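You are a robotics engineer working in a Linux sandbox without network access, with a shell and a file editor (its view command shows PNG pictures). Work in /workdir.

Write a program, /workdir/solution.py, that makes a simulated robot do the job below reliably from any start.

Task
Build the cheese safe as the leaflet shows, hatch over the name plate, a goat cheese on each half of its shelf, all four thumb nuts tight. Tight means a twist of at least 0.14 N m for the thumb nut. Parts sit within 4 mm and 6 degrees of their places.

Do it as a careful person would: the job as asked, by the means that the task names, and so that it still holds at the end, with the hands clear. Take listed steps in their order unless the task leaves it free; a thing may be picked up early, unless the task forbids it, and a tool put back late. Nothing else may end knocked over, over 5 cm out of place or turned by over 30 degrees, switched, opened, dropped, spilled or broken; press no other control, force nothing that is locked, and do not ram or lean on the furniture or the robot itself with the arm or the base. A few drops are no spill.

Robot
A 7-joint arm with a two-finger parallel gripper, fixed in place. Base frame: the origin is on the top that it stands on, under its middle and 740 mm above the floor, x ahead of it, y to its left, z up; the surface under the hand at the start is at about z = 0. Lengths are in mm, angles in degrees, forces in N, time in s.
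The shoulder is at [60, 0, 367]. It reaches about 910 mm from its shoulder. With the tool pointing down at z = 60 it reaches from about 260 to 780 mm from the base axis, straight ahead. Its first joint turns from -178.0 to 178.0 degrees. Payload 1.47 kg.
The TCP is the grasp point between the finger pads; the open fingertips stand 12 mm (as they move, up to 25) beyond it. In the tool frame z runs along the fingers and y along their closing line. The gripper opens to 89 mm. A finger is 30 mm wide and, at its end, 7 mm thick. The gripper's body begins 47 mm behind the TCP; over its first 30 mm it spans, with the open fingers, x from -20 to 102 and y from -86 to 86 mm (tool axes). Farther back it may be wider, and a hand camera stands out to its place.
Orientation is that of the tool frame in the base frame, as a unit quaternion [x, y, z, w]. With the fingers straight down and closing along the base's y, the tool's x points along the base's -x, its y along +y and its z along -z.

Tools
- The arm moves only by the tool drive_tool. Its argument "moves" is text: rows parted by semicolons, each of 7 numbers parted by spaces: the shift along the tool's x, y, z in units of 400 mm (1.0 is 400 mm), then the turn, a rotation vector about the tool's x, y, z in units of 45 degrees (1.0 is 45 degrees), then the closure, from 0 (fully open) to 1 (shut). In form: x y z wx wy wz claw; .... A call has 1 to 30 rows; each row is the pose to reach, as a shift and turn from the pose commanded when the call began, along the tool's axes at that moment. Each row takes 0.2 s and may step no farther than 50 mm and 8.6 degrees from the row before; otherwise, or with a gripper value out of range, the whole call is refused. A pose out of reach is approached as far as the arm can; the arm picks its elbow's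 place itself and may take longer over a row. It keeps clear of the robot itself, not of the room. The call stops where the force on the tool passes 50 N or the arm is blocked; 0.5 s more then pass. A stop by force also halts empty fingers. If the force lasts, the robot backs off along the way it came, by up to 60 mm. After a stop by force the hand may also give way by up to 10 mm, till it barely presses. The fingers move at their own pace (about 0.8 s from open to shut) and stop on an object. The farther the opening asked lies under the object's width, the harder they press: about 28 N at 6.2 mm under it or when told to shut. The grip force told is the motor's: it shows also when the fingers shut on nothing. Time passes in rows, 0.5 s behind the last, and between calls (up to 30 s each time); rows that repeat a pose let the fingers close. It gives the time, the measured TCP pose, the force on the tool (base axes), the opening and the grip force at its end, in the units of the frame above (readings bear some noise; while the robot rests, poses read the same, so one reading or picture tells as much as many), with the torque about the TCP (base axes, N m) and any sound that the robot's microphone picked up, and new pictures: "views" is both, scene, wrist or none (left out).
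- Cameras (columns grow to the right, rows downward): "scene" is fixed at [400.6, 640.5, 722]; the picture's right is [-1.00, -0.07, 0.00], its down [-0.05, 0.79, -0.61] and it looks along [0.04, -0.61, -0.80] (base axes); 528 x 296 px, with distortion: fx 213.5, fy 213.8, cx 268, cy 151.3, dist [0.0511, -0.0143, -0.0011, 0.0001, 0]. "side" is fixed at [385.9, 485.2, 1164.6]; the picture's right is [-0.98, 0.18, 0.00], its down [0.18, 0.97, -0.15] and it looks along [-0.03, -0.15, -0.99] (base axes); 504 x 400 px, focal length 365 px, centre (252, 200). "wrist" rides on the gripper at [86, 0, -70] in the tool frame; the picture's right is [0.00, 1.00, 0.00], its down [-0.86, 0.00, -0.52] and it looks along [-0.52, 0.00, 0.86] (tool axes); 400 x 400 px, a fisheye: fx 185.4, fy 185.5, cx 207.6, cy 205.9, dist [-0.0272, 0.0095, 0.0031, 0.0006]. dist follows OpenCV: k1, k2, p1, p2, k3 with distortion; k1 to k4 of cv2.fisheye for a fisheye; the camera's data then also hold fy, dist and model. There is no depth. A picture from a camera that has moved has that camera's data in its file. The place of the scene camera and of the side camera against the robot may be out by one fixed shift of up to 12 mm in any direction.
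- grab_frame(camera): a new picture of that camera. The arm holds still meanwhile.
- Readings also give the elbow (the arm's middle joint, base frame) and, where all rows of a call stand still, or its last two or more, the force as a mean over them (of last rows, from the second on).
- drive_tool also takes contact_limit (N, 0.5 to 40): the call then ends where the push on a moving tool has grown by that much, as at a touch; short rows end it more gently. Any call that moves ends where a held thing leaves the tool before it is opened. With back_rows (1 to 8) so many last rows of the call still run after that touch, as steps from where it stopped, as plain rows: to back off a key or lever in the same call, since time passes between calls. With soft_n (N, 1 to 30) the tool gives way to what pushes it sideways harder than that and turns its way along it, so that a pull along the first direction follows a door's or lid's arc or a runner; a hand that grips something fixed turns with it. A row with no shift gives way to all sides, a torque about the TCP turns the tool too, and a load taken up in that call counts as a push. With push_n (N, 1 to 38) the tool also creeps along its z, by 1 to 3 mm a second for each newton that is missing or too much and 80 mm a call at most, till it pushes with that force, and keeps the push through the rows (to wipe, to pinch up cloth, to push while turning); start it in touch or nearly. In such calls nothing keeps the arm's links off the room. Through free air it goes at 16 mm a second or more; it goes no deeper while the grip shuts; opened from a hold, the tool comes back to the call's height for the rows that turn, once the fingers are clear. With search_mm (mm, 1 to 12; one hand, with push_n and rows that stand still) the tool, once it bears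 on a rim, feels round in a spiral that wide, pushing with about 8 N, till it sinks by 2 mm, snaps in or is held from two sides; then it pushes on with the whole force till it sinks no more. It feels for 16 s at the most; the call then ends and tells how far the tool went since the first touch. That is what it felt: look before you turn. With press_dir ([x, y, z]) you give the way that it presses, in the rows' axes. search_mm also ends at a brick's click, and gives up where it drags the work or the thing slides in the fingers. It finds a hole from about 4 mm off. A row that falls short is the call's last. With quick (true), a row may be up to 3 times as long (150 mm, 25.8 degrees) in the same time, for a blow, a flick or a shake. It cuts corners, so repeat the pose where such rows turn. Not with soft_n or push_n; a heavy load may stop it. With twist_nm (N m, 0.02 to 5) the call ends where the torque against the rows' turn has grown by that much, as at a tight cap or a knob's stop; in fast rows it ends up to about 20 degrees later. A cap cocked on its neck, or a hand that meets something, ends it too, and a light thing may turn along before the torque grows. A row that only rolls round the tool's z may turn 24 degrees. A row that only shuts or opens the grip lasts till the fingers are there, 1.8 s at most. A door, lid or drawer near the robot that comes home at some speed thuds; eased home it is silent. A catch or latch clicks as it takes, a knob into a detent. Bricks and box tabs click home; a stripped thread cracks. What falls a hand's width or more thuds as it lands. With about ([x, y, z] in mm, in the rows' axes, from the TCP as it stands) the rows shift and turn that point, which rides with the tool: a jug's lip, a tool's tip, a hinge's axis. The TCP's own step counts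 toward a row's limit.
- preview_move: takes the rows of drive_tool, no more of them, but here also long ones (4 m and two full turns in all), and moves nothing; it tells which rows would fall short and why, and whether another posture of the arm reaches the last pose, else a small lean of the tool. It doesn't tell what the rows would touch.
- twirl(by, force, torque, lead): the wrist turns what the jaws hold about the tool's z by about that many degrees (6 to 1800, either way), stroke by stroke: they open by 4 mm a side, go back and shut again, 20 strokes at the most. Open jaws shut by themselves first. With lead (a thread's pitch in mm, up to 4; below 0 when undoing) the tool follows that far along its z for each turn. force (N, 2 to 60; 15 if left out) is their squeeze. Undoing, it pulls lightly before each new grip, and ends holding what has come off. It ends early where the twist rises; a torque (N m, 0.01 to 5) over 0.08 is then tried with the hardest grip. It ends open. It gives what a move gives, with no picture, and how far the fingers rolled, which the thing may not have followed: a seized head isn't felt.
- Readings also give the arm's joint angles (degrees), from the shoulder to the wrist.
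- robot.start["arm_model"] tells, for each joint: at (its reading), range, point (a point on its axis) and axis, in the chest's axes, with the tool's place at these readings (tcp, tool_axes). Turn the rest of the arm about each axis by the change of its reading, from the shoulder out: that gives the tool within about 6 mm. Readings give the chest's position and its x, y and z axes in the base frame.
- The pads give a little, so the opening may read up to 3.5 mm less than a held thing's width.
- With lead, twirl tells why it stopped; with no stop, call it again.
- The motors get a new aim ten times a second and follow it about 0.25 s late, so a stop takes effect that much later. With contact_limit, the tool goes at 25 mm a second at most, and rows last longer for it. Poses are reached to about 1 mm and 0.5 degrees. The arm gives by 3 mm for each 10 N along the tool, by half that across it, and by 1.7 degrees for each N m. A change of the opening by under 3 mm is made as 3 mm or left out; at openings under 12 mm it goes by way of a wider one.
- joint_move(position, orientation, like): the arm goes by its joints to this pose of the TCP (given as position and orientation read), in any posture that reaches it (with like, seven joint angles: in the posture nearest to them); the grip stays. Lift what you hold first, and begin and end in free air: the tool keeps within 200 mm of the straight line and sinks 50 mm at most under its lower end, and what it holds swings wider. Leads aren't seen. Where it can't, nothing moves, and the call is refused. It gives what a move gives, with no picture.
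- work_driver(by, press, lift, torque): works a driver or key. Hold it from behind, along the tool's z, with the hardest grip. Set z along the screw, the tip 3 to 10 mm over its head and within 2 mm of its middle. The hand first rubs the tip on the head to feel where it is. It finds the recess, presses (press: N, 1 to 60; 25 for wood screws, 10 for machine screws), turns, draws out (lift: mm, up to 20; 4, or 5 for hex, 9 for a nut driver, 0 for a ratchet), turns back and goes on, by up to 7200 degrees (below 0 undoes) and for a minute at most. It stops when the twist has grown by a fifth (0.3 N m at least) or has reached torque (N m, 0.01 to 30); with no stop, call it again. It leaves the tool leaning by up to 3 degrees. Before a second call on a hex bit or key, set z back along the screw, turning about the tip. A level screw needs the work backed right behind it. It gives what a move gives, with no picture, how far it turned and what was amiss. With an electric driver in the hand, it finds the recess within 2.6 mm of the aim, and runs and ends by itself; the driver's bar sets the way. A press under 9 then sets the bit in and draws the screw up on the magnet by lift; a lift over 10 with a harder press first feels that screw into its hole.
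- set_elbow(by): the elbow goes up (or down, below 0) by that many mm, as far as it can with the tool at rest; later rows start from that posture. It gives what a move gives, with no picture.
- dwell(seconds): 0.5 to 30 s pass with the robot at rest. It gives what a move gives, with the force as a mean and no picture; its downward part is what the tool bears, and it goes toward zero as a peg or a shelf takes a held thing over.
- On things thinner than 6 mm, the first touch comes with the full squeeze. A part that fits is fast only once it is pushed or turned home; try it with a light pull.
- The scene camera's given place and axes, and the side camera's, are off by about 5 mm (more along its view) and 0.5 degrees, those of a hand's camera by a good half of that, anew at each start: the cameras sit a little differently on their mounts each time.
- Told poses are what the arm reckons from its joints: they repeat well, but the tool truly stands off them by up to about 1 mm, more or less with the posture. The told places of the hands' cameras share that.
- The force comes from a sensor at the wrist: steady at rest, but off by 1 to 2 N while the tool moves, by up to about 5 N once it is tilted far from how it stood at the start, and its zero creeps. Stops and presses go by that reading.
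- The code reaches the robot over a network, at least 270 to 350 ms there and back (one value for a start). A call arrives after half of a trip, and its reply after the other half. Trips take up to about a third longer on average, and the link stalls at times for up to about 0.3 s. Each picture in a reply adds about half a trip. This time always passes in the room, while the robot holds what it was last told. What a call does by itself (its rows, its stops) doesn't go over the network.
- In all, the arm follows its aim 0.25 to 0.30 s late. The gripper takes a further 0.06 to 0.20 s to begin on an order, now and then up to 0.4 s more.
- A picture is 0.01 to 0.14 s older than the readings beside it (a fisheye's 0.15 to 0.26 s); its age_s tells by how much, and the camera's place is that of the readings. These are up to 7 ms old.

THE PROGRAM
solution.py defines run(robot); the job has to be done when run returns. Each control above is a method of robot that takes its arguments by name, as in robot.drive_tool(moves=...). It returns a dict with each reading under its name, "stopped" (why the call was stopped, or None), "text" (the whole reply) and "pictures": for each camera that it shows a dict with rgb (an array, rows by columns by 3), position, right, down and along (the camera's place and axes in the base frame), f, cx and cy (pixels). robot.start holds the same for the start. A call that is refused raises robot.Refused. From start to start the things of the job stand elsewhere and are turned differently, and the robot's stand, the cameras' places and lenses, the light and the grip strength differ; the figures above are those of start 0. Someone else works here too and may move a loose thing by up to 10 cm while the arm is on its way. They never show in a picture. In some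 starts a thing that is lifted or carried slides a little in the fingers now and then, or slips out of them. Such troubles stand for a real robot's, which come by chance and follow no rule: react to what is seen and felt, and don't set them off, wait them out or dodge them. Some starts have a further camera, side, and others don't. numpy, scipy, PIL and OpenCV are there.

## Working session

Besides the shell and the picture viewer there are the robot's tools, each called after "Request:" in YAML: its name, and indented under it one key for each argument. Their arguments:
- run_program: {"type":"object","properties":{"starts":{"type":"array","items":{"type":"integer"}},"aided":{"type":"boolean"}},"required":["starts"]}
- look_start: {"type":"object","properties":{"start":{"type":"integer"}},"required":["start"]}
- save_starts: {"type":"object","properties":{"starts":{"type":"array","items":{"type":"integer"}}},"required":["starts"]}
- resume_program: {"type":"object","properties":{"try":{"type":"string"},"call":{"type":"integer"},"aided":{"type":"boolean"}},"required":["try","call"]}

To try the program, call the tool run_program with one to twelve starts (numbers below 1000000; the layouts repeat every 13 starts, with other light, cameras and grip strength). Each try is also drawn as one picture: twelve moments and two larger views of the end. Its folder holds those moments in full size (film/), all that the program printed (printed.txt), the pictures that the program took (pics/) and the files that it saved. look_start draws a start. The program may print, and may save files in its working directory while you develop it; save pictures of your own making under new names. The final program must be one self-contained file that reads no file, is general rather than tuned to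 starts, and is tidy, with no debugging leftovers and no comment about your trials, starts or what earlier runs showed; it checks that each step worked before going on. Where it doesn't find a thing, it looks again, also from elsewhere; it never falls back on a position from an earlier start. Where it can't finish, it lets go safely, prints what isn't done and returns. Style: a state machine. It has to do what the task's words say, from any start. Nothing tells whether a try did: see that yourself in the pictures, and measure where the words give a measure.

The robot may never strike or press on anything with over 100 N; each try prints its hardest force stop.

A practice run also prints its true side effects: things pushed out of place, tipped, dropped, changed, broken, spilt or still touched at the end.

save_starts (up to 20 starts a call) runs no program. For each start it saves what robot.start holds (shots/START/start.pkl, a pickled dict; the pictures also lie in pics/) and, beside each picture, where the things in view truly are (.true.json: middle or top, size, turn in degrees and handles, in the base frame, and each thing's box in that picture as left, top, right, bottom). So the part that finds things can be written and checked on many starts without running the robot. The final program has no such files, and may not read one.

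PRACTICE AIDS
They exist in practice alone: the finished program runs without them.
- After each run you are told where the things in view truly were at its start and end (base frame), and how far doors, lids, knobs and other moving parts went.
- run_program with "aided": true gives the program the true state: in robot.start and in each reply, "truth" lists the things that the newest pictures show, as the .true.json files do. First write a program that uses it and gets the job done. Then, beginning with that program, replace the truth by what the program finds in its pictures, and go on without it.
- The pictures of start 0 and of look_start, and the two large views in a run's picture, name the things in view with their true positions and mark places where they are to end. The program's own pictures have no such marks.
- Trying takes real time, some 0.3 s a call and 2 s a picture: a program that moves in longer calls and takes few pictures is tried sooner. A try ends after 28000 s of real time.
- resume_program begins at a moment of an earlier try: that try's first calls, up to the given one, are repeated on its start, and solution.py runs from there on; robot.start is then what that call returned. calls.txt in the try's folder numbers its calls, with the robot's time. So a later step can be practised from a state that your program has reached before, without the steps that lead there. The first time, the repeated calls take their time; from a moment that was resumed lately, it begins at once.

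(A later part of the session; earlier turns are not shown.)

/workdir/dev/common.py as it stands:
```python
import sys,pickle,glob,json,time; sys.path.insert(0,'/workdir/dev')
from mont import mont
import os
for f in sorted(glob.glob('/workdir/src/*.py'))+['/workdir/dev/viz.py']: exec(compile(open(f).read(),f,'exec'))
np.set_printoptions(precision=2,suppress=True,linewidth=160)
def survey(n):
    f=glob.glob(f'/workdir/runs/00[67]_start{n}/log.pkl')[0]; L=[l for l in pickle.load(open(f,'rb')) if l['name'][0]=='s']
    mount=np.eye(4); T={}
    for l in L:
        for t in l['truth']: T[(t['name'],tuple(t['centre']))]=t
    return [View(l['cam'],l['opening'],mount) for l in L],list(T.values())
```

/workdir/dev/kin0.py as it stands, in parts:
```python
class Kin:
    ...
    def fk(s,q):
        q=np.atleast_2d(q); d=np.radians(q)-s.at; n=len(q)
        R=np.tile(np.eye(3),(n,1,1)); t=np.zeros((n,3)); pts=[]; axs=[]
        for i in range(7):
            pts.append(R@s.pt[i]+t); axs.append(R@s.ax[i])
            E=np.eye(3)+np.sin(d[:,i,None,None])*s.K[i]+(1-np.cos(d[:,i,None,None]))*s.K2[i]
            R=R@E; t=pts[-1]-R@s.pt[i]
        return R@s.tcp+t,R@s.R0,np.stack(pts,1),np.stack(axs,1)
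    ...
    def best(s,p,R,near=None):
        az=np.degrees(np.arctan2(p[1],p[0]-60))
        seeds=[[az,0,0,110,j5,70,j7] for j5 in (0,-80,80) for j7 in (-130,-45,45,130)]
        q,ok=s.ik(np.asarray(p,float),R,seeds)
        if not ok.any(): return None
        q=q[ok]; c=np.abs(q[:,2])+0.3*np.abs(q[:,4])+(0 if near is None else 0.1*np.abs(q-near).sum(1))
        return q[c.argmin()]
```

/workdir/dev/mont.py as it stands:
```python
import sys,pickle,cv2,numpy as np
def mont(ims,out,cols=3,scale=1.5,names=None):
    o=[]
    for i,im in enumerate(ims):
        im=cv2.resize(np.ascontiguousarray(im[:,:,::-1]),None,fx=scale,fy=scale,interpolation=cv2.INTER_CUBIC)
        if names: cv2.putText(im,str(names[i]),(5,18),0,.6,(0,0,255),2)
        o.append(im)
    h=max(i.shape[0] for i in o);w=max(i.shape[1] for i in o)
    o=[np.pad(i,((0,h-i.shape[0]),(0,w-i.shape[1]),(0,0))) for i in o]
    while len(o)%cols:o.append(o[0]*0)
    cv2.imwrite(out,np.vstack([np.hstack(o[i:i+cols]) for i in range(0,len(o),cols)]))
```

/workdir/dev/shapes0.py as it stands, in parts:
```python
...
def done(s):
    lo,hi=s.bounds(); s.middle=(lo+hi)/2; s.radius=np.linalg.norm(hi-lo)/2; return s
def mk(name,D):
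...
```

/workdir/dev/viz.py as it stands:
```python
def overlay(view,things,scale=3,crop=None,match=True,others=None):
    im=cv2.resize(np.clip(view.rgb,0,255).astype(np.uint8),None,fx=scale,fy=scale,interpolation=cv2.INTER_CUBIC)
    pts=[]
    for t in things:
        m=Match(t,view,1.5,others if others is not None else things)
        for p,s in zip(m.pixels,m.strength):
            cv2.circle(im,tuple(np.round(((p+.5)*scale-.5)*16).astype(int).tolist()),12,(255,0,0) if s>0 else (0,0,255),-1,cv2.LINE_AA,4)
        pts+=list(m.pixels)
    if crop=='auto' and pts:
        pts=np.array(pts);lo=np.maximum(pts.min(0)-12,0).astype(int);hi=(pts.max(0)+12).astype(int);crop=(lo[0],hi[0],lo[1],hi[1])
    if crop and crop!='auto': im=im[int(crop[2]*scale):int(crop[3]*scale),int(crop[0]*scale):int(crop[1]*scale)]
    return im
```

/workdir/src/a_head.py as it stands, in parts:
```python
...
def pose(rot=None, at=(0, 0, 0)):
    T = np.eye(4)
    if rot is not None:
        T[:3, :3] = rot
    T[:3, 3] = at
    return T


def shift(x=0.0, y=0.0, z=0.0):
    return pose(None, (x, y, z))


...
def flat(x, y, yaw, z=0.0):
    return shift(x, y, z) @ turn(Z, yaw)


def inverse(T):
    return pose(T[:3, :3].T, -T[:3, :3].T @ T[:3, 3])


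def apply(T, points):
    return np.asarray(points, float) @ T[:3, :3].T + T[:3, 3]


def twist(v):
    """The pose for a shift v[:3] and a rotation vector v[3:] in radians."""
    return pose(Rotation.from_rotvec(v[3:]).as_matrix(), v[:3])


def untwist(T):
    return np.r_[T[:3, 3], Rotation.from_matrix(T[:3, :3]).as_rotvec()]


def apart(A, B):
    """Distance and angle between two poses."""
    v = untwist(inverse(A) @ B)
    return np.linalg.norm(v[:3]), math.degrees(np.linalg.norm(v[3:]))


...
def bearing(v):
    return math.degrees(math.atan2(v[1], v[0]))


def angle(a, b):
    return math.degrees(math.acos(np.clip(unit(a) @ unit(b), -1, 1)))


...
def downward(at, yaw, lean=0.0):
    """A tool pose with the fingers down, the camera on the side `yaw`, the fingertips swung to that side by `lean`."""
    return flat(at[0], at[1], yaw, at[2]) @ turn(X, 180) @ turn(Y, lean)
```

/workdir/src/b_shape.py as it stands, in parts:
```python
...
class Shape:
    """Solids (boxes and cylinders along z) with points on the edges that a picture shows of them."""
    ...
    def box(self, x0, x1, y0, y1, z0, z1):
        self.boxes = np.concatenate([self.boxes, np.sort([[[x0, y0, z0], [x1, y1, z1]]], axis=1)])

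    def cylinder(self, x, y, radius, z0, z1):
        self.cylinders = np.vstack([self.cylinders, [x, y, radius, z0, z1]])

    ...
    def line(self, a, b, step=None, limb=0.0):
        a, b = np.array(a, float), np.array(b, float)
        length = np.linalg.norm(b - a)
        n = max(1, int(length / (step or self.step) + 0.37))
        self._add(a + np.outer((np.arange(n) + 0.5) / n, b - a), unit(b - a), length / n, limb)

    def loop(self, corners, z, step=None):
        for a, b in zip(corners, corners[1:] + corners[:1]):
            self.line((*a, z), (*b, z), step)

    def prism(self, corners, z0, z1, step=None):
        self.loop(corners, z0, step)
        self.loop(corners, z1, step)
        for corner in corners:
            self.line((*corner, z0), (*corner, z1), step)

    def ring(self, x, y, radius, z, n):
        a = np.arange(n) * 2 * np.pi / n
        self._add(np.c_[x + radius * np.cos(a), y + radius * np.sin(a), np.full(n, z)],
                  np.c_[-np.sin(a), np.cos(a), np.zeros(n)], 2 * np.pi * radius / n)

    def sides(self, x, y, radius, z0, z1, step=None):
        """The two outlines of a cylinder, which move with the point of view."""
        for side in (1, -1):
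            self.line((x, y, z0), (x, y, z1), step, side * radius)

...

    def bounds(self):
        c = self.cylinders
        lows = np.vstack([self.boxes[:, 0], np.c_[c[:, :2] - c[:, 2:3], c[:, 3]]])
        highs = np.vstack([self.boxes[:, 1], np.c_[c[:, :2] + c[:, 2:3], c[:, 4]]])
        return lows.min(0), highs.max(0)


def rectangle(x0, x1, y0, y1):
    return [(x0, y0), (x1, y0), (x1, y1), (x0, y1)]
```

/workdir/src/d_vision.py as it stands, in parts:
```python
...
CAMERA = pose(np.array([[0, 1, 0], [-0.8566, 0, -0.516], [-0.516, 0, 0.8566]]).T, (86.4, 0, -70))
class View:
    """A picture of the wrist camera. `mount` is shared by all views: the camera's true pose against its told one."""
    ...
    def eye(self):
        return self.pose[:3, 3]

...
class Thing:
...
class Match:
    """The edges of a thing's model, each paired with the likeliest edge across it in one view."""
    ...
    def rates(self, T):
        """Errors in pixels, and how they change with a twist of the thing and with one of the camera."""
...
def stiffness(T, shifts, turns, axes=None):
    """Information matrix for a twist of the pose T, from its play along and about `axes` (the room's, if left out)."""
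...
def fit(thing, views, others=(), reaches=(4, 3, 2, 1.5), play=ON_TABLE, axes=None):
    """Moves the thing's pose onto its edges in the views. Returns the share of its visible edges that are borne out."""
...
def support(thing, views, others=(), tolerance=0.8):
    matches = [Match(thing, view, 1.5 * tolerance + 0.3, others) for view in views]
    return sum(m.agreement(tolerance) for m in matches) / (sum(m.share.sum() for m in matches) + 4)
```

```bash
cd /workdir && python - <<'E'
import pickle,numpy as np
s=pickle.load(open('shots/2/start.pkl','rb'))
for k,v in s['arm_model'].items(): print(k,str(v)[:200])
print(s['text'][:1500])
m,D=pickle.load(open('dev/cal004b.pkl','rb'))
print({k:round(float(v),2) for k,v in D.items()})
E
cat runs/004_start0/calls.txt | head -20; ls runs/004_start0/pics | head
```

```text
at [72.57, -26.44, -64.23, 132.46, -26.93, 62.48, -156.03]
range [[-175.0, 175.0], [-116.0, 118.0], [-175.0, 175.0], [-3.0, 181.0], [-175.0, 175.0], [-95.0, 178.0], [-175.0, 175.0]]
point [[60.0, 0.0, 0.0], [60.0, 0.0, 0.0], [20.9, -124.5, 262.4], [72.1, -119.1, 272.5], [393.0, -14.2, 175.8], [393.0, -14.2, 175.8], [462.4, 16.8, 78.8]]
axis [[0.0, 0.0, 1.0], [-0.9541, 0.2996, 0.0], [-0.1334, -0.4248, 0.8954], [-0.1733, 0.8995, 0.401], [0.8099, 0.3618, -0.4617], [-0.4083, 0.9129, -0.0008], [0.0007, -0.0005, -1.0]]
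slides [False, False, False, False, False, False, False]
tcp [462.5, 16.7, -71.0]
tool_axes [[-1.0, -0.0022, -0.0007], [-0.0022, 1.0, -0.0005], [0.0007, -0.0005, -1.0]]
clock: 0.0
position: [462.5, 16.8, 295.9]
orientation: [-0.001, 1.0, 0.0, 0.0]
force: [0.0, 0.0, 0.0]
wrist_torque: [0.0, 0.0, 0.0]
opening: 88.8
finger_force: 0.0
joint angles: [72.6, -26.4, -64.2, 132.5, -26.9, 62.5, -156.0]
elbow: [72.0, -119.0, 640.1]
chest position: [0.1, 0.0, 366.9]
chest axes: [[1.0, 0.0002, 0.0], [-0.0002, 1.0, 0.0], [0.0, 0.0, 1.0]]
{'bx': 113.94, 'by': 85.9, 'bz': 25.2, 'sock': 15.77, 'sockz': 25.2, 'rx': 90.08, 'ry': 62.07, 'rodr': 2.66, 'tipr': 2.64, 'tipz': 170.0, 'rodz': 184.41, 'ph': 14.87, 'gw': 4.6, 'gd': 10.47, 'pz': 145.0, 'bore': 3.5, 'sink': 5.16, 'sinkz': 2.0, 'Rx': 109.57, 'Ry': 81.22, 'Rz': 10.45, 'ear': 80.56, 'notch': 56.97, 'hole': 3.58, 'hx': 38.35, 'hy': 6.59, 'hz': 41.88, 'hz0': 31.54, 'Sx': 94.09, 'Sy': 63.73, 'Sf': 59.0, 'Sz': 8.33, 'Snx': 74.4, 'Sny': 48.55, 'dx': 5.57, 'dy': 37.39, 'dy0': -41.77, 'dz': 32.41, 'n1': 8.0, 'n2': 10.0, 'nz': 12.0, 'nh': 30.0, 'cr': 25.0, 'ct': 21.0, 'cz': 30.0, 'cb': 5.0, 'L': 78.58, 'l': 50.59, 't': 3.86, 'H': 66.0, 'HH': 174.0, 'b0': 4.02}
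1 1.5 s drive_tool
2 6.7 s joint_move
3 9.0 s drive_tool
4 10.9 s drive_tool
5 11.3 s grab_frame
6 13.0 s drive_tool
7 13.5 s grab_frame
8 15.2 s drive_tool
9 15.6 s grab_frame
10 17.2 s drive_tool
11 17.6 s grab_frame
12 19.2 s drive_tool
13 19.6 s grab_frame
14 21.4 s drive_tool
15 21.8 s grab_frame
16 23.6 s drive_tool
17 24.0 s grab_frame
18 25.6 s drive_tool
19 25.9 s grab_frame
20 27.6 s drive_tool
000_scene.json
000_scene.png
000_side.json
000_side.png
000_wrist.json
000_wrist.png
006_wrist.json
006_wrist.png
009_wrist.json
009_wrist.png
```

```bash
cd /workdir && cat > src/c_parts.py <<'E'
ROD_X, ROD_Y, ROD_TOP = 90.0, 62.0, 184.0
SOCKET_FLOOR, DECK = 20.0, 25.0
POST_HEIGHT, SCREEN_HEIGHT, HATCH_HEIGHT, SHELF_PLATE, ROOF_PLATE, NUT_HEIGHT = 145.0, 66.0, 174.0, 8.0, 10.0, 28.0
LONG, SHORT, THICK = 78.6, 50.6, 3.9
CORNERS = ((-1, -1), (1, -1), (1, 1), (-1, 1))


def base_shape():
    s, half = Shape('base', 6), 15.8
    s.box(-114, 114, -86, 86, 4, SOCKET_FLOOR)
    s.box(half - ROD_X, ROD_X - half, -86, 86, 4, DECK)
    s.box(-114, 114, half - ROD_Y, ROD_Y - half, 4, DECK)
    s.prism(rectangle(-114, 114, -86, 86), 4, DECK)
    for side in (1, -1):
        s.box(side * 114, side * (ROD_X + half), -86, 86, 4, DECK)
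        s.box(-114, 114, side * 86, side * (ROD_Y + half), 4, DECK)
    for a, b in CORNERS:
        x, y = a * ROD_X, b * ROD_Y
        s.loop(rectangle(x - half, x + half, y - half, y + half), DECK)
        s.loop(rectangle(x - half, x + half, y - half, y + half), SOCKET_FLOOR)
        s.cylinder(x, y, 2.75, SOCKET_FLOOR, ROD_TOP)
        s.sides(x, y, 2.75, 40, 160, 12)
        s.sides(x, y, 2.75, 172, 182, 3)
    return s.finish()


def post_shape():
    """The grooves are in the faces toward +x and +y."""
    s, h, w, d = Shape('post', 4), 15.0, 4.6, 10.5
    s.box(-h, d, -h, d, 0, POST_HEIGHT)
    for corner in ((-h, h, -h, -w), (-h, -w, -h, h), (w, h, w, h)):
        s.box(*corner, 0, POST_HEIGHT)
    outline = [(-h, -h), (h, -h), (h, -w), (d, -w), (d, w), (h, w), (h, h), (w, h), (w, d), (-w, d), (-w, h), (-h, h)]
    for z in (0, POST_HEIGHT):
        s.loop(outline, z)
        s.ring(0, 0, 5.15, z, 12)
    for corner in outline:
        s.line((*corner, 0), (*corner, POST_HEIGHT), 10)
    return s.finish()


def panel_shape(name, half, height):
    s = Shape(name, 5)
    s.box(-half, half, -THICK, THICK, 0, height)
    s.prism(rectangle(-half, half, -THICK, THICK), 0, height)
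    return s.finish()


def shelf_shape():
    s, x, y, back, front = Shape('shelf', 6), 74.4, 46.4, 65.9, -56.8
    s.box(-94, 94, -y, y, 0, SHELF_PLATE)
    s.box(-x, x, front, back, 0, SHELF_PLATE)
    s.prism([(-x, front), (x, front), (x, -y), (94, -y), (94, y), (x, y), (x, back), (-x, back), (-x, y), (-94, y),
             (-94, -y), (-x, -y)], 0, SHELF_PLATE)
    s.box(-5.6, 5.6, -40, 40, 0, 33.5)
    s.prism(rectangle(-5.6, 5.6, -40, 40), SHELF_PLATE, 33.5)
    return s.finish()


def roof_shape():
    s, x, y, ear, notch = Shape('roof', 6), 109.3, 81.2, 80.4, -57.0
    s.box(-x, x, notch, y, 0, ROOF_PLATE)
    for side in (1, -1):
        s.box(side * ear, side * x, -y, y, 0, ROOF_PLATE)
    for a, b in CORNERS:
        s.ring(a * ROD_X, b * ROD_Y, 3.6, ROOF_PLATE, 10)
    s.prism([(-x, -y), (-ear, -y), (-ear, notch), (ear, notch), (ear, -y), (x, -y), (x, y), (-x, y)], 0, ROOF_PLATE)
    s.box(-38.5, 38.5, -6.6, 6.6, 31.5, 43)
    s.prism(rectangle(-38.5, 38.5, -6.6, 6.6), 31.5, 43)
    return s.finish()


def nut_shape():
    s, neck = Shape('nut', 3), 12.0
    s.cylinder(0, 0, 8, 0, neck + 1)
    s.cylinder(0, 0, 9.5, neck, NUT_HEIGHT)
    s.sides(0, 0, 8, 0, neck)
    s.sides(0, 0, 9.5, neck, NUT_HEIGHT)
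    for radius, z in ((8, 0), (9.5, neck), (9.5, NUT_HEIGHT)):
        s.ring(0, 0, radius, z, 16)
    return s.finish()


def cheese_shape():
    s = Shape('cheese', 4)
    s.cylinder(0, 0, 25, 5, 25)
    s.cylinder(0, 0, 21, 0, 30)
    s.sides(0, 0, 25, 5, 25)
    for radius, z in ((21, 30), (25, 25), (25, 5)):
        s.ring(0, 0, radius, z, 28)
    return s.finish()


BASE, POST, SHELF, ROOF, NUT, CHEESE = base_shape(), post_shape(), shelf_shape(), roof_shape(), nut_shape(), cheese_shape()
LONG_SCREEN, SHORT_SCREEN = panel_shape('long screen', LONG, SCREEN_HEIGHT), panel_shape('short screen', SHORT, SCREEN_HEIGHT)
HATCH = panel_shape('hatch', LONG, HATCH_HEIGHT)


E
python - <<'E'
p='/workdir/src/b_shape.py';s=open(p).read()
s=s.replace('''    def bounds(self):
        c = self.cylinders
        lows = np.vstack([self.boxes[:, 0], np.c_[c[:, :2] - c[:, 2:3], c[:, 3]]])
        highs = np.vstack([self.boxes[:, 1], np.c_[c[:, :2] + c[:, 2:3], c[:, 4]]])
        return lows.min(0), highs.max(0)
''','''    def finish(self):
        c = self.cylinders
        self.low = np.vstack([self.boxes[:, 0], np.c_[c[:, :2] - c[:, 2:3], c[:, 3]]]).min(0)
        self.high = np.vstack([self.boxes[:, 1], np.c_[c[:, :2] + c[:, 2:3], c[:, 4]]]).max(0)
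        self.middle, self.radius = (self.low + self.high) / 2, np.linalg.norm(self.high - self.low) / 2
        return self
''')
open(p,'w').write(s)
p='/workdir/dev/shapes0.py';s=open(p).read()
s=s.replace("lo,hi=s.bounds(); s.middle=(lo+hi)/2; s.radius=np.linalg.norm(hi-lo)/2; return s","return s.finish()")
open(p,'w').write(s)
p='/workdir/src/d_vision.py';s=open(p).read()
s=s.rstrip('\n')+'''


def calibrate(mount, things, views, others=(), reaches=(4, 3, 2, 2, 1.5, 1.5)):
    """Fits the camera's mount together with the poses of things that rest level on the table."""
    priors, play = [thing.pose for thing in things], np.r_[[3.0] * 3, np.radians([0.4] * 3)]
    n = 6 + 6 * len(things)
    for reach in reaches:
        A, b = np.zeros((n, n)), np.zeros(n)
        A[:6, :6], b[:6] = np.diag(1 / play ** 2), -untwist(mount) / play ** 2
        for i, (thing, prior) in enumerate(zip(things, priors)):
            own = np.arange(6) + 6 + 6 * i
            info = stiffness(thing.pose, (30, 30, 0.2), (0.05, 0.05, 20))
            A[np.ix_(own, own)] += info
            b[own] -= info @ untwist(inverse(prior) @ thing.pose)
            both = np.r_[0:6, own]
            for view in views:
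                match = Match(thing, view, reach, others)
                if match.count:
                    error, rate, camera_rate = match.rates(thing.pose)
                    J = np.c_[camera_rate, rate]
                    weight = match.weight / (1 + (error / (0.45 * reach)) ** 2) ** 2
                    A[np.ix_(both, both)] += J.T @ (J * weight[:, None])
                    b[both] += J.T @ (weight * error)
        step = np.linalg.solve(A, b).reshape(-1, 6)
        mount[:] = mount @ twist(step[0])
        for thing, change in zip(things, step[1:]):
            thing.pose = thing.pose @ twist(change)


'''
open(p,'w').write(s)
E
cat > dev/arm1.py <<'E'
import pickle,time
Rot=Rotation
np.set_printoptions(precision=2,suppress=True,linewidth=170)
class A1:
    def __init__(s,robot):
        s.r=robot; s.k=Kin(robot.start); s.take(robot.start); s.aim=s.T.copy(); s.op=s.last['opening']; s.mount=np.eye(4); s.log=[]; s.truth=robot.start.get('truth',[])
    def take(s,d):
        s.last=d; s.T=pose(Rot.from_quat(d['orientation']).as_matrix(),d['position']); s.q=np.array(d['joint angles']); return d
    def say(s,tag):
        d=s.last; e=untwist(inverse(s.aim)@s.T)
        print(tag,'t%.0f'%d['clock'],s.T[:3,3],'err',s.T[:3,3]-s.aim[:3,3],np.degrees(e[3:]),'F',d['force'],'M',d['wrist_torque'],'op',d['opening'],d['finger_force'],d['stopped'] or '')
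    def go(s,T=None,op=None,step=40,hold=0,tag='go',text=False,**kw):
        T=s.aim if T is None else T
        if op is not None: s.op=op
        d,a=apart(s.aim,T); n=max(1,math.ceil(d/step),math.ceil(a/8))
        w=untwist(inverse(s.aim)@T)
        rows=['%.6f %.6f %.6f %.6f %.6f %.6f %.4f'%(*(w[:3]*i/n/400),*(np.degrees(w[3:])*i/n/45),np.clip(1-s.op/88.9,0,1)) for i in list(range(1,n+1))+[n]*hold]
        d=s.take(s.r.drive_tool(moves='; '.join(rows),**kw)); s.aim=T
        s.say(tag)
        if text or d['stopped']: print('   |',[l for l in d['text'].split('\n') if not l.startswith(('clock','position','orient','force','wrist_t','opening','finger_f','joint a','elbow','chest','truth'))])
        if d['stopped'] or 'push_n' in kw or 'soft_n' in kw: s.aim=s.T.copy()
        return d
    def jm(s,T):
        q=s.k.best(T[:3,3],T[:3,:3],s.q)
        if q is None: print('no ik',T[:3,3]); return
        s.take(s.r.joint_move(position=[float(v) for v in T[:3,3]],orientation=[float(v) for v in Rot.from_matrix(T[:3,:3]).as_quat()],like=[float(v) for v in q])); s.aim=T; s.say('jm')
    def look(s,name=''):
        d=s.r.grab_frame(camera='wrist'); c=d['pictures']['wrist']; s.truth=d.get('truth',[])
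        s.log.append(dict(name=name,cam=c,T=s.T,truth=s.truth,opening=s.last['opening'],q=s.q)); pickle.dump(s.log,open('log.pkl','wb'))
        return View(c,s.last['opening'],s.mount)
    def side(s,name='',cam='scene'):
        s.r.grab_frame(camera=cam)
def show(t): return '%s %s yaw %.2f tilt %.2f'%(t.shape.name,t.pose[:3,3],bearing(t.pose[:3,0]),angle(t.pose[:3,2],Z))
def vp(T): 
    v=untwist(T); return np.r_[v[:3],np.degrees(v[3:])]
def view_pose(at,yaw,dist,lean=0):
    """tool pose with the camera's axis through `at` from dist"""
    T=downward((0,0,0),yaw,lean); C=T@CAMERA
    T[:3,3]=np.asarray(at)-C[:3,2]*dist-C[:3,3]; return T
E
cat > dev/e4.py <<'E'
def run(robot):
    a=A1(robot)
    base=Thing(BASE,flat(428,-19,135)); V=[]
    a.go(shift(0,0,30)@a.aim)
    for yaw in (-135,-45,45,135):
        a.jm(downward((428,-19,270),yaw)); V.append(a.look('b%d'%yaw))
    fit(base,V,reaches=(8,6,4,3)); calibrate(a.mount,[base],V); print(show(base),vp(a.mount),support(base,V))
    post=Thing(POST,flat(523,100,-20)); W=[]
    for yaw in (70,-20):
        a.jm(downward((523,100,230),yaw)); W.append(a.look('p%d'%yaw))
    a.go(downward((523,100,175),-20),op=50); W.append(a.look('p'))
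    print(fit(post,W,reaches=(6,4,3,2,1.5)),show(post))
    yaw=bearing(post.pose[:3,0]); G=downward(apply(post.pose,(0,0,137)),yaw)
    a.go(G,step=15); a.look('g0')
    a.go(op=0,text=True); v=a.look('g1')
    a.go(shift(0,0,15)@a.aim,step=8); v=a.look('g2')
    held=inverse(G)@post.pose
    def inhand(v):
        t=Thing(POST,v.tool@held); s=fit(t,[v],play=((3,1,3),(1,3,1)),axes=v.tool); print('inhand',s,vp(inverse(held)@inverse(v.tool)@t.pose)); return inverse(v.tool)@t.pose
    inhand(v)
    a.go(shift(0,0,210)@a.aim); inhand(a.look('g3'))
    slot=base.pose@flat(-90,-62,0,20)
    a.jm(shift(0,0,190)@slot@inverse(held)); h=inhand(a.look('h0'))
    a.go(shift(0,0,168)@slot@inverse(held),step=10); v=a.look('h1'); inhand(v); print('tool err',v.tool[:3,3]-a.aim[:3,3])
    a.go(shift(0,0,150)@slot@inverse(held),step=4,contact_limit=4,text=True); a.look('h2')
    if a.last['stopped']: return
    a.go(shift(0,0,10)@slot@inverse(held),step=20,contact_limit=6,text=True); a.look('h3')
    a.go(shift(0,0,-4)@slot@inverse(held),step=4,contact_limit=6,text=True); inhand(a.look('h4'))
    a.go(hold=2,text=True)
    a.go(op=50); a.go(shift(0,0,70)@a.aim); v=a.look('h5')
    post.pose=slot; print(fit(post,[v],[base],play=((1,1,3),(1,1,3))),show(post),slot[:3,3])
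E
cat > dev/mk.sh <<'E'
#!/bin/bash
cd /workdir; cat src/a_head.py src/b_shape.py src/c_parts.py src/d_vision.py dev/kin0.py dev/arm1.py "$@" > solution.py
E
chmod +x dev/mk.sh; dev/mk.sh dev/e4.py
```

```text
(no output)
```

Request:
run_program:
  starts: [2]
  aided: true

```text
start 2: the program ran to its end; ended at 60 s after 37 calls; force stops 0; side effects: none; picture: runs/008_start2/film.png
truly, at the start (base frame, mm): slate base middle [428.0, -19.0, 92.0], turned 135.0 degrees; grooved post middle [523.0, 100.0, 73.0], turned -20.0 degrees; grooved post middle [529.0, 237.0, 73.0], turned 19.0 degrees; grooved post middle [508.0, 308.0, 73.0], turned -36.0 degrees; grooved post middle [246.0, 483.0, 73.0], turned 3.0 degrees; short screen middle [410.0, 226.0, 39.0], turned -135.0 degrees; short screen middle [382.0, 255.0, 39.0], turned -135.0 degrees; short screen middle [353.0, 283.0, 39.0], turned -135.0 degrees; short screen middle [325.0, 311.0, 39.0], turned -135.0 degrees; long screen middle [297.0, 339.0, 39.0], turned -135.0 degrees; long screen middle [269.0, 368.0, 39.0], turned -135.0 degrees; sliding hatch middle [240.0, 396.0, 93.0], turned -135.0 degrees; divided shelf middle [797.0, -116.0, 17.0], turned 134.0 degrees; goat cheese middle [665.0, -50.0, 15.0], turned 51.0 degrees; goat cheese middle [737.0, 50.0, 21.0], turned -15.0 degrees; notched roof middle [613.0, -244.0, 22.0], turned 161.0 degrees
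truly, at the end (base frame, mm): slate base middle [428.0, -19.0, 92.0], turned 135.0 degrees; grooved post middle [535.0, -39.0, 93.0], turned 135.0 degrees; grooved post middle [529.0, 237.0, 73.0], turned 19.0 degrees; grooved post middle [508.0, 308.0, 73.0], turned -36.0 degrees; grooved post middle [246.0, 483.0, 73.0], turned 3.0 degrees; short screen middle [410.0, 226.0, 39.0], turned -135.0 degrees; short screen middle [382.0, 255.0, 39.0], turned -135.0 degrees; short screen middle [353.0, 283.0, 39.0], turned -135.0 degrees; short screen middle [325.0, 311.0, 39.0], turned -135.0 degrees; long screen middle [297.0, 339.0, 39.0], turned -135.0 degrees; long screen middle [269.0, 368.0, 39.0], turned -135.0 degrees; sliding hatch middle [240.0, 396.0, 93.0], turned -135.0 degrees; divided shelf middle [797.0, -116.0, 17.0], turned 134.0 degrees; goat cheese middle [665.0, -50.0, 15.0], turned 51.0 degrees; goat cheese middle [737.0, 50.0, 21.0], turned -15.0 degrees; notched roof middle [613.0, -244.0, 22.0], turned 161.0 degrees
o t31 [522.9 102.4 138.3] err [-0.07 -0.12  0.18] [ 0.11 -0.02  0.16] F [0.3, -0.2, 0.0] M [-0.02, 0.05, 0.0] op 30.0 28.3 
   | ['mean force: [0.26, -0.13, 0.05]', "joints allow a turn about the tool's z of: [180.0, -250.0]"]
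go t33 [522.6 102.9 152.7] err [-0.37  0.38 -0.42] [ 0.23 -0.04  0.16] F [0.2, 0.0, -0.8] M [-0.02, 0.03, 0.01] op 30.0 27.8 
inhand 0.7927800751688314 [ 0.06 -0.65 -1.22 -0.79 -0.73  0.9 ]
go t36 [522.8 102.4 363.9] err [-0.17 -0.12  0.78] [ 0.11 -0.02  0.16] F [0.1, -0.2, -0.6] M [0.03, 0.03, -0.02] op 30.0 27.6 
inhand 0.8436776081887346 [ 0.25 -0.74 -1.12 -0.84 -0.71  0.29]
jm t41 [536.1 -37.6 346.9] err [ 0.42 -0.17  0.08] [0.01 0.04 0.17] F [0.4, 0.0, -0.6] M [-0.01, 0.07, -0.01] op 30.0 27.9 
inhand 0.7972145357591883 [ 0.14 -1.19 -0.6  -0.96 -0.37 -0.93]
go t43 [535.6 -37.  325. ] err [-0.08  0.43  0.18] [0.01 0.04 0.17] F [0.2, 0.1, -0.6] M [-0.02, 0.04, 0.0] op 30.0 27.9 
inhand 0.8147256251648481 [ 0.23 -1.18 -0.74 -0.93 -0.46 -0.74]
tool err [0.08 0.85 0.48]
go t45 [535.9 -37.7 306.7] err [ 0.22 -0.27 -0.12] [0.16 0.1  0.17] F [0.0, -0.3, -0.6] M [-0.03, 0.09, -0.02] op 30.0 27.3 
   | ["joints allow a turn about the tool's z of: [310.0, -30.0]"]
go t52 [535.7 -37.6 166.5] err [ 0.02 -0.17 -0.32] [0.01 0.04 0.17] F [0.3, -0.3, -0.7] M [0.05, 0.05, -0.01] op 30.0 28.0 
   | ["joints allow a turn about the tool's z of: [350.0, -40.0]"]
go t55 [536.2 -37.7 158.1] err [ 0.52 -0.27  5.28] [0.2  0.21 0.17] F [-0.1, 0.0, 0.4] M [-0.01, 0.11, 0.0] op 30.0 28.4 stopped in row 4: the force on the tool changed by as much as was asked; the commanded pose now lies on the row's line, as far along as the tool got
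   | ["joints allow a turn about the tool's z of: [350.0, -40.0]", "stopped in row 4: the force on the tool changed by as much as was asked; the commanded pose now lies on the row's line, as far along as the tool got"]
inhand 0.7711945561997822 [ 1.27  0.29 -0.69 -0.26 -0.9  -0.66]
go t57 [535.2 -37.5 158. ] err [-1.   0.2 -0.1] [-0.09 -0.21  0.  ] F [0.6, -0.3, 0.1] M [-0.01, 0.02, 0.0] op 30.0 27.8 
   | ['mean force: [0.54, -0.18, 0.08]', "joints allow a turn about the tool's z of: [350.0, -40.0]"]
go t58 [535.2 -37.5 157.9] err [-1.   0.2 -0.2] [-0.09 -0.21  0.  ] F [0.3, -0.1, 0.0] M [0.01, 0.05, 0.0] op 50.5 0.0 
go t60 [534.8 -37.6 228.1] err [-1.4  0.1  0. ] [-0.24 -0.27  0.11] F [0.3, 0.1, -0.4] M [0.0, 0.04, -0.01] op 50.5 0.1 
0.7866397976126627 post [535.64 -36.99  20.97] yaw 134.64 tilt 0.33 [536.24 -38.04  19.82]
```

```bash
cd /workdir && head -18 runs/008_start2/printed.txt; cat > dev/m.py <<'E'
exec(open('/workdir/dev/common.py').read())
L=pickle.load(open(sys.argv[1]+'/log.pkl','rb')); names=sys.argv[4:]
L=[l for l in L if not names or l['name'] in names]
mont([l['cam']['rgb'] for l in L],'/workdir/v/a.png',int(sys.argv[2]),float(sys.argv[3]),[l['name'] for l in L])
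E
python dev/m.py runs/008_start2 3 1.5 p g0 g1 g3 h1 h4
```

```text
go t1 [462.   16.4 325.7] err [-0.5 -0.4 -0.2] [ 0.   -0.11  0.  ] F [0.1, 0.1, -0.2] M [-0.01, 0.02, -0.01] op 88.8 0.1 
jm t8 [427.5 -18.8 270.3] err [-0.5  0.2  0.3] [ 0.11  0.04 -0.03] F [0.2, -0.1, 0.0] M [0.01, 0.04, -0.01] op 88.8 0.1 
jm t11 [427.8 -18.7 270.1] err [-0.2  0.3  0.1] [-0.11  0.04  0.03] F [0.1, -0.1, -0.2] M [0.01, 0.03, -0.01] op 88.8 0.0 
jm t14 [427.8 -18.9 269.8] err [-0.2  0.1 -0.2] [-0.11 -0.04 -0.03] F [0.2, -0.1, -0.1] M [0.02, 0.04, -0.02] op 88.8 0.0 
jm t18 [428.1 -19.2 269.6] err [ 0.1 -0.2 -0.4] [-0.11  0.04 -0.08] F [0.2, 0.0, -0.2] M [-0.01, 0.04, 0.0] op 88.8 0.0 
base [428.79 -18.6   -0.71] yaw 135.14 tilt 0.35 [-1.45 -0.47 -0.02 -0.1   0.27  0.11] 0.8160498288824795
jm t22 [522.8 100.1 229.7] err [-0.2  0.1 -0.3] [-0.13  0.19  0.04] F [0.2, 0.0, 0.0] M [0.0, 0.03, 0.0] op 88.8 0.1 
jm t25 [523.  100.4 229.6] err [ 0.   0.4 -0.4] [ 0.23 -0.04  0.15] F [0.2, 0.1, 0.2] M [-0.03, 0.02, -0.01] op 88.8 0.0 
go t27 [523.3 100.  175.2] err [0.3 0.  0.2] [ 0.23 -0.04  0.04] F [0.4, 0.0, 0.1] M [0.0, 0.05, -0.01] op 50.0 0.1 
0.7678705774777539 post [523.42 102.32   1.12] yaw -19.07 tilt 0.21
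go t29 [523.2 102.7 138.4] err [0.23 0.18 0.28] [ 0.23 -0.04  0.16] F [0.3, -0.1, -0.1] M [0.01, 0.05, -0.01] op 50.0 0.1 
go t31 [522.9 102.4 138.3] err [-0.07 -0.12  0.18] [ 0.11 -0.02  0.16] F [0.3, -0.2, 0.0] M [-0.02, 0.05, 0.0] op 30.0 28.3 
   | ['mean force: [0.26, -0.13, 0.05]', "joints allow a turn about the tool's z of: [180.0, -250.0]"]
go t33 [522.6 102.9 152.7] err [-0.37  0.38 -0.42] [ 0.23 -0.04  0.16] F [0.2, 0.0, -0.8] M [-0.02, 0.03, 0.01] op 30.0 27.8 
inhand 0.7927800751688314 [ 0.06 -0.65 -1.22 -0.79 -0.73  0.9 ]
go t36 [522.8 102.4 363.9] err [-0.17 -0.12  0.78] [ 0.11 -0.02  0.16] F [0.1, -0.2, -0.6] M [0.03, 0.03, -0.02] op 30.0 27.6 
inhand 0.8436776081887346 [ 0.25 -0.74 -1.12 -0.84 -0.71  0.29]
jm t41 [536.1 -37.6 346.9] err [ 0.42 -0.17  0.08] [0.01 0.04 0.17] F [0.4, 0.0, -0.6] M [-0.01, 0.07, -0.01] op 30.0 27.9 
```

View /workdir/v/a.png

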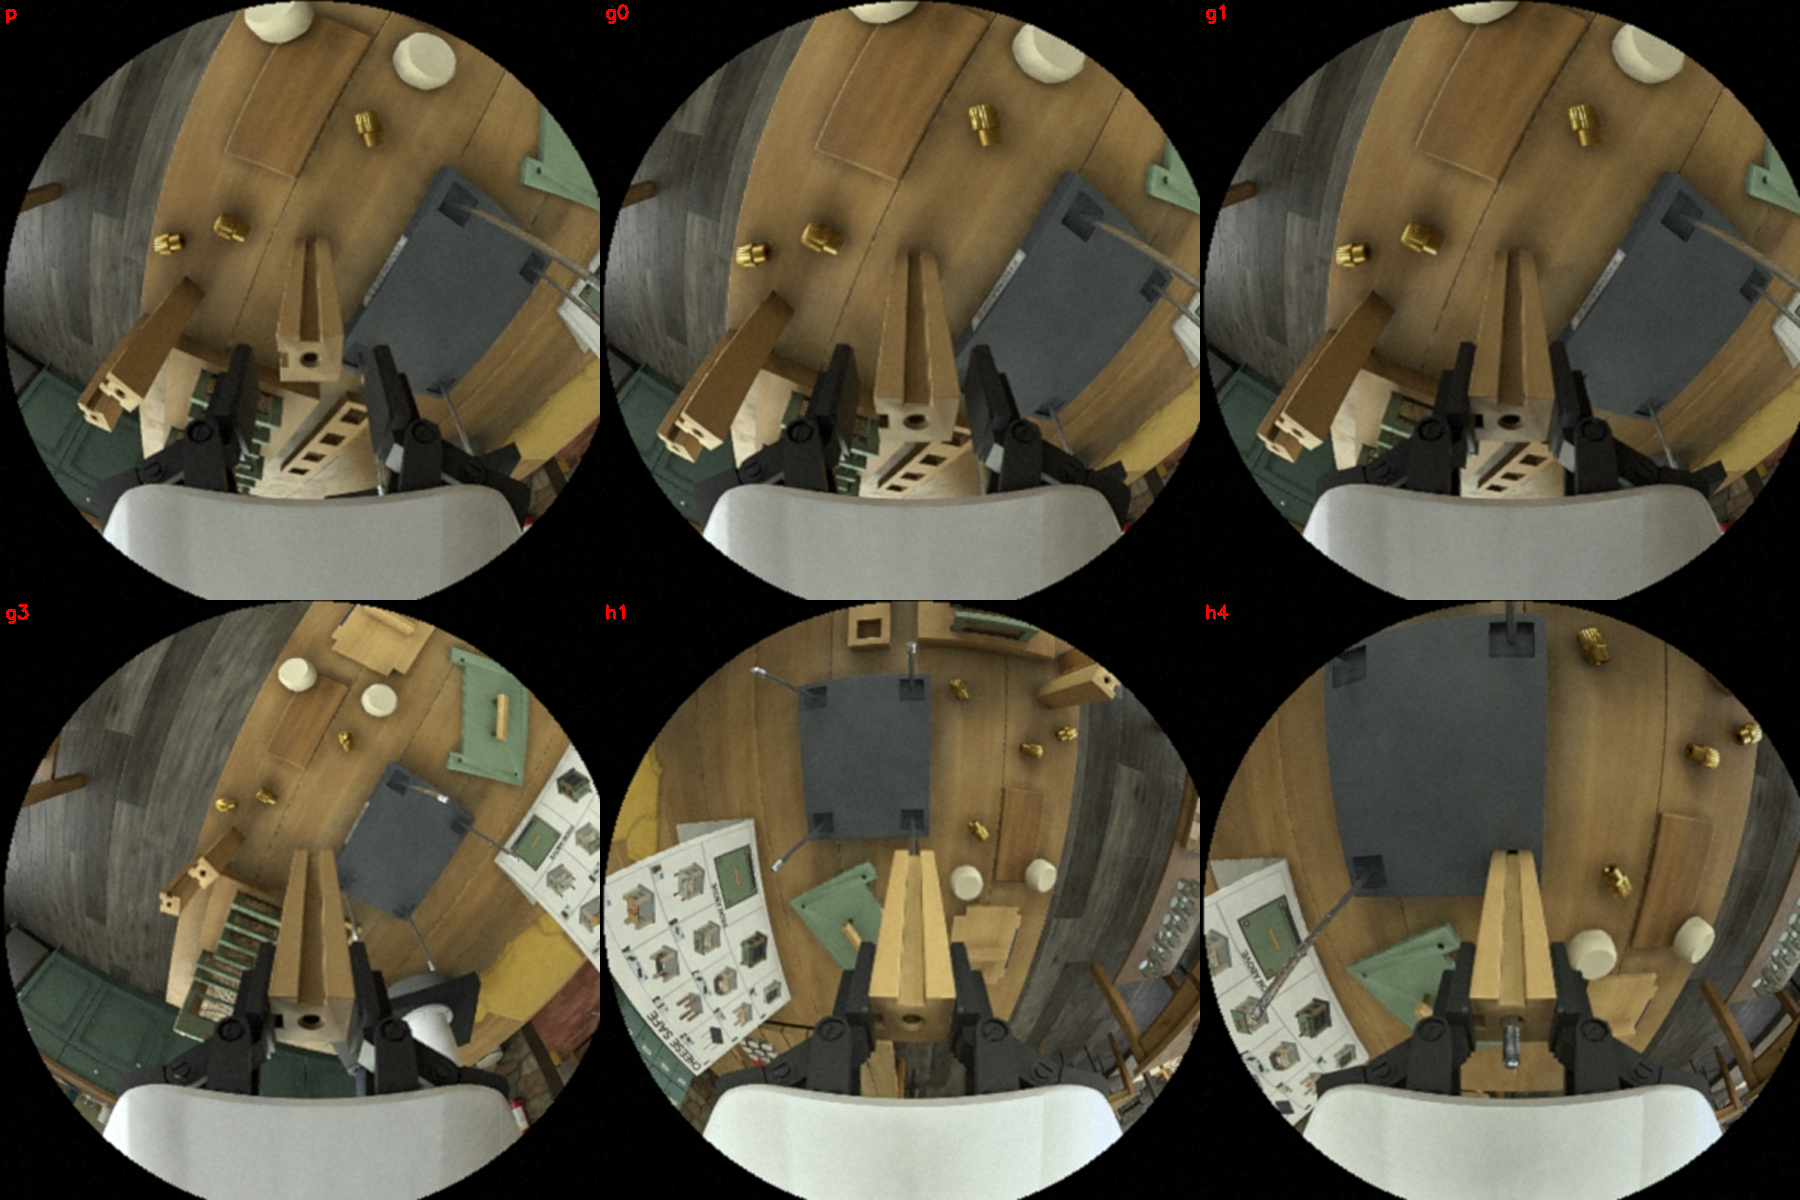

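```bash
cd /workdir && cat > dev/t3.py <<'E'
exec(open('/workdir/dev/common.py').read())
Rot=Rotation
exec(open('/workdir/dev/kin0.py').read())
st=pickle.load(open('shots/2/start.pkl','rb'));k=Kin(st)
L=pickle.load(open('runs/008_start2/log.pkl','rb'))
def vp(T): 
    v=untwist(T); return np.r_[v[:3],np.degrees(v[3:])]
for l in L:
    v=View(l['cam'],88,np.eye(4));P,Q,_,_=k.fk(l['q']);F=pose(Q[0],P[0])
    print('%6s'%l['name'],l['q'],'cam-tcp',vp(inverse(l['T'])@v.tool),'fk-tcp',vp(inverse(l['T'])@F))
print(L[0]['cam'].keys(),{k:v for k,v in L[0]['cam'].items() if k!='rgb'})
E
python dev/t3.py
```

```text
 b-135 [ -2.6 -15.4  -0.2 142.8  -0.3  52.6 132.4] cam-tcp [-0.86  0.21 -0.61  0.14 -0.12  0.01] fk-tcp [-0.31  0.17  0.22  0.01  0.09  0.03]
  b-45 [ -1.8 -15.3  -1.  142.8  -0.5  52.6  42.6] cam-tcp [-0.67 -0.61 -0.09  0.12  0.1   0.08] fk-tcp [-0.46  0.04  0.68 -0.06 -0.04  0.02]
   b45 [  0.2 -15.4  -3.  142.9  -1.1  52.4 -47.1] cam-tcp [ 0.36 -0.25  0.08 -0.15  0.1   0.03] fk-tcp [ 0.16 -0.27  0.28 -0.    0.05 -0.06]
  b135 [  -1.2  -15.3   -1.8  142.8   -0.4   52.4 -137.8] cam-tcp [ 0.38  0.1  -0.14 -0.13 -0.21  0.01] fk-tcp [ 0.09  0.26 -0.05 -0.08 -0.   -0.04]
   p70 [ 13.    7.7  -0.8 124.7   0.2  47.3 -58. ] cam-tcp [ 0.47 -0.17 -0.41 -0.18  0.01 -0.06] fk-tcp [ 0.52  0.05 -0.44 -0.09  0.01 -0.13]
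  p-20 [ 13.1   7.8  -0.9 124.6   0.3  47.5  32.1] cam-tcp [-0.49 -0.34  0.05  0.    0.13 -0.07] fk-tcp [-0.42 -0.17 -0.11 -0.08  0.07 -0.06]
     p [ 12.9  13.9  -0.8 127.    0.5  39.   31.8] cam-tcp [-1.01 -0.46  0.23 -0.02  0.13 -0.01] fk-tcp [ 0.1   0.02  0.05 -0.06  0.05  0.02]
    g0 [ 13.   18.8  -0.5 127.6   0.6  33.5  31.3] cam-tcp [-0.6  -0.29  0.42 -0.01  0.12  0.07] fk-tcp [-0.01 -0.61  0.09 -0.02  0.03  0.04]
    g1 [ 13.   18.8  -0.6 127.7   0.5  33.5  31.4] cam-tcp [-0.29 -0.65  0.25  0.07  0.12  0.06] fk-tcp [-0.01  0.34  0.56 -0.04 -0.03  0.15]
    g2 [ 13.   16.8  -0.6 127.6   0.5  35.6  31.4] cam-tcp [-0.15 -0.83 -0.06 -0.02  0.13  0.06] fk-tcp [-0.02  0.82  0.63 -0.12 -0.03  0.15]
    g3 [ 12.8  -0.5  -0.4 111.4   0.1  69.   31.7] cam-tcp [-0.28 -0.41  0.56  0.08  0.12  0.1 ] fk-tcp [ 0.09  0.04 -0.04  0.03  0.05  0.1 ]
    h0 [   3.6    0.6   -7.9  113.1   -0.4   66.1 -139.2] cam-tcp [ 0.26  0.8  -0.3  -0.02 -0.21 -0.01] fk-tcp [ 0.66  0.23  0.7   0.17  0.07 -0.1 ]
    h1 [   3.6    1.4   -7.9  115.8   -0.3   62.5 -139.2] cam-tcp [ 0.18  0.41 -0.31 -0.01 -0.22  0.01] fk-tcp [ 0.23  0.26  0.34  0.1  -0.02 -0.08]
    h2 [   3.5    2.4   -7.9  117.6   -0.2   59.7 -139.3] cam-tcp [ 0.4   0.49 -0.4  -0.16 -0.27  0.  ] fk-tcp [ 0.2   0.32 -0.45 -0.02 -0.12 -0.05]
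    h3 [   2.3   15.4   -6.7  126.7    2.3   37.6 -140.9] cam-tcp [ 0.36  0.33 -0.76 -0.04 -0.18 -0.01] fk-tcp [-0.03  0.83 -0.77 -0.03 -0.04  0.04]
    h4 [   2.1   16.7   -6.5  126.7    2.4   36.5 -141.1] cam-tcp [-0.03  0.57 -0.22 -0.2  -0.33 -0.  ] fk-tcp [ 0.08  0.34  0.17 -0.05 -0.11 -0.08]
    h5 [   2.1    8.3   -6.6  124.4    0.7   46.9 -139.9] cam-tcp [-0.17  0.62 -0.29 -0.01 -0.17 -0.1 ] fk-tcp [ 0.06  0.29 -0.05  0.04 -0.01 -0.14]
dict_keys(['position', 'right', 'down', 'along', 'f', 'cx', 'cy', 'fy', 'dist', 'model', 'age_s', 'rgb']) {'position': array([366.6, -79. , 340.8]), 'right': array([-0.71,  0.71, -0.  ]), 'down': array([0.6 , 0.61, 0.52]), 'along': array([ 0.37,  0.36, -0.86]), 'f': 185.4, 'cx': 207.6, 'cy': 205.9, 'fy': 185.5, 'dist': array([-0.03,  0.01,  0.  ,  0.  ]), 'model': 'fisheye', 'age_s': 0.185}
```

```bash
cd /workdir && cat >> dev/arm1.py <<'E'
def ld(run,mount):
    return {l['name']:View(l['cam'],l['opening'],mount) for l in pickle.load(open('/workdir/runs/%s/log.pkl'%run,'rb'))}
def setup(robot):
    robot.start.setdefault('arm_model',None)
    st=pickle.load(open('/workdir/shots/2/start.pkl','rb'))
    a=A1.__new__(A1); a.r=robot; a.k=Kin(st); a.mount=np.eye(4); a.log=[]
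    a.take(robot.start if 'position' in robot.start else robot.dwell(seconds=.5)); a.aim=a.T.copy(); a.op=a.last['opening']
    V=ld('008_start2',a.mount); V=[V[k] for k in V if k[0]=='b']
    base=Thing(BASE,flat(428,-19,135)); fit(base,V,reaches=(8,6,4,3)); calibrate(a.mount,[base],V)
    return a,base
def rel(a,v,T):
    """aim that brings the camera-told tool to T"""
    return a.aim@inverse(v.tool)@T
def inhand(v,shape,held,others=()):
    t=Thing(shape,v.tool@held); s=fit(t,[v],others,play=((2,.3,1),(.3,2,.3)),axes=v.tool); h=inverse(v.tool)@t.pose
    print('inhand %.2f'%s,h[:3,3],'d',vp(inverse(held)@h)); return h
def pick(a,t,G,op,others=(),up=40,lift=None,name='',close=0):
    """G: tool in thing frame"""
    T=t.pose@G
    hi=T@shift(0,0,-up); top=hi.copy(); top[2,3]=max(260,hi[2,3])
    a.jm(top); W=[a.look(name+'0')]; a.go(hi,op=op); W.append(a.look(name+'1'))
    print('fit',fit(t,W,others,reaches=(6,4,3,2,1.5),play=((30,30,1),(1,1,20))),show(t))
    a.go(rel(a,W[-1],t.pose@G),step=15,contact_limit=10); a.go(op=close,text=True); v=a.look(name+'2')
    held=inverse(v.tool)@t.pose
    a.go(shift(0,0,lift or 40)@a.aim,step=15); held=inhand(a.look(name+'3'),t.shape,held)
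    return held
E
cat > dev/e5.py <<'E'
def run(robot):
    a,base=setup(robot)
    things=[base,Thing(POST,base.pose@flat(-90,-62,0,20))]
    a.go(shift(0,0,100)@a.aim)
    for (x,y,w),(cx,cy,cw),gy in zip([(529,237,19),(508,308,-36),(246,483,3)],[(90,-62,90),(90,62,180),(-90,62,-90)],(90,0,90)):
        post=Thing(POST,flat(x,y,w))
        held=pick(a,post,downward((0,0,137),gy),50,name='p%d'%x,lift=230)
        slot=base.pose@flat(cx,cy,cw,20)
        a.jm(shift(0,0,175)@slot@inverse(held)); v=a.look('h%d'%x); held=inhand(v,POST,held)
        b=Thing(BASE,base.pose); print(fit(b,[v],things[1:]+[Thing(POST,v.tool@held)],play=((1,1,.3),(.1,.1,.3))),vp(inverse(base.pose)@b.pose))
        slot=b.pose@flat(cx,cy,cw,20)
        a.go(rel(a,v,shift(0,0,168)@slot@inverse(held)),step=10)
        a.go(shift(0,0,-25)@a.aim,step=4,contact_limit=4)
        if a.last['stopped']: return
        a.go(shift(0,0,-133)@a.aim,step=20,contact_limit=6)
        a.go(shift(0,0,-15)@a.aim,step=4,contact_limit=6)
        a.go(op=50); a.go(shift(0,0,120)@a.aim); things.append(Thing(POST,slot))
    a.look('end')
E
dev/mk.sh dev/e5.py
```

```text
(no output)
```

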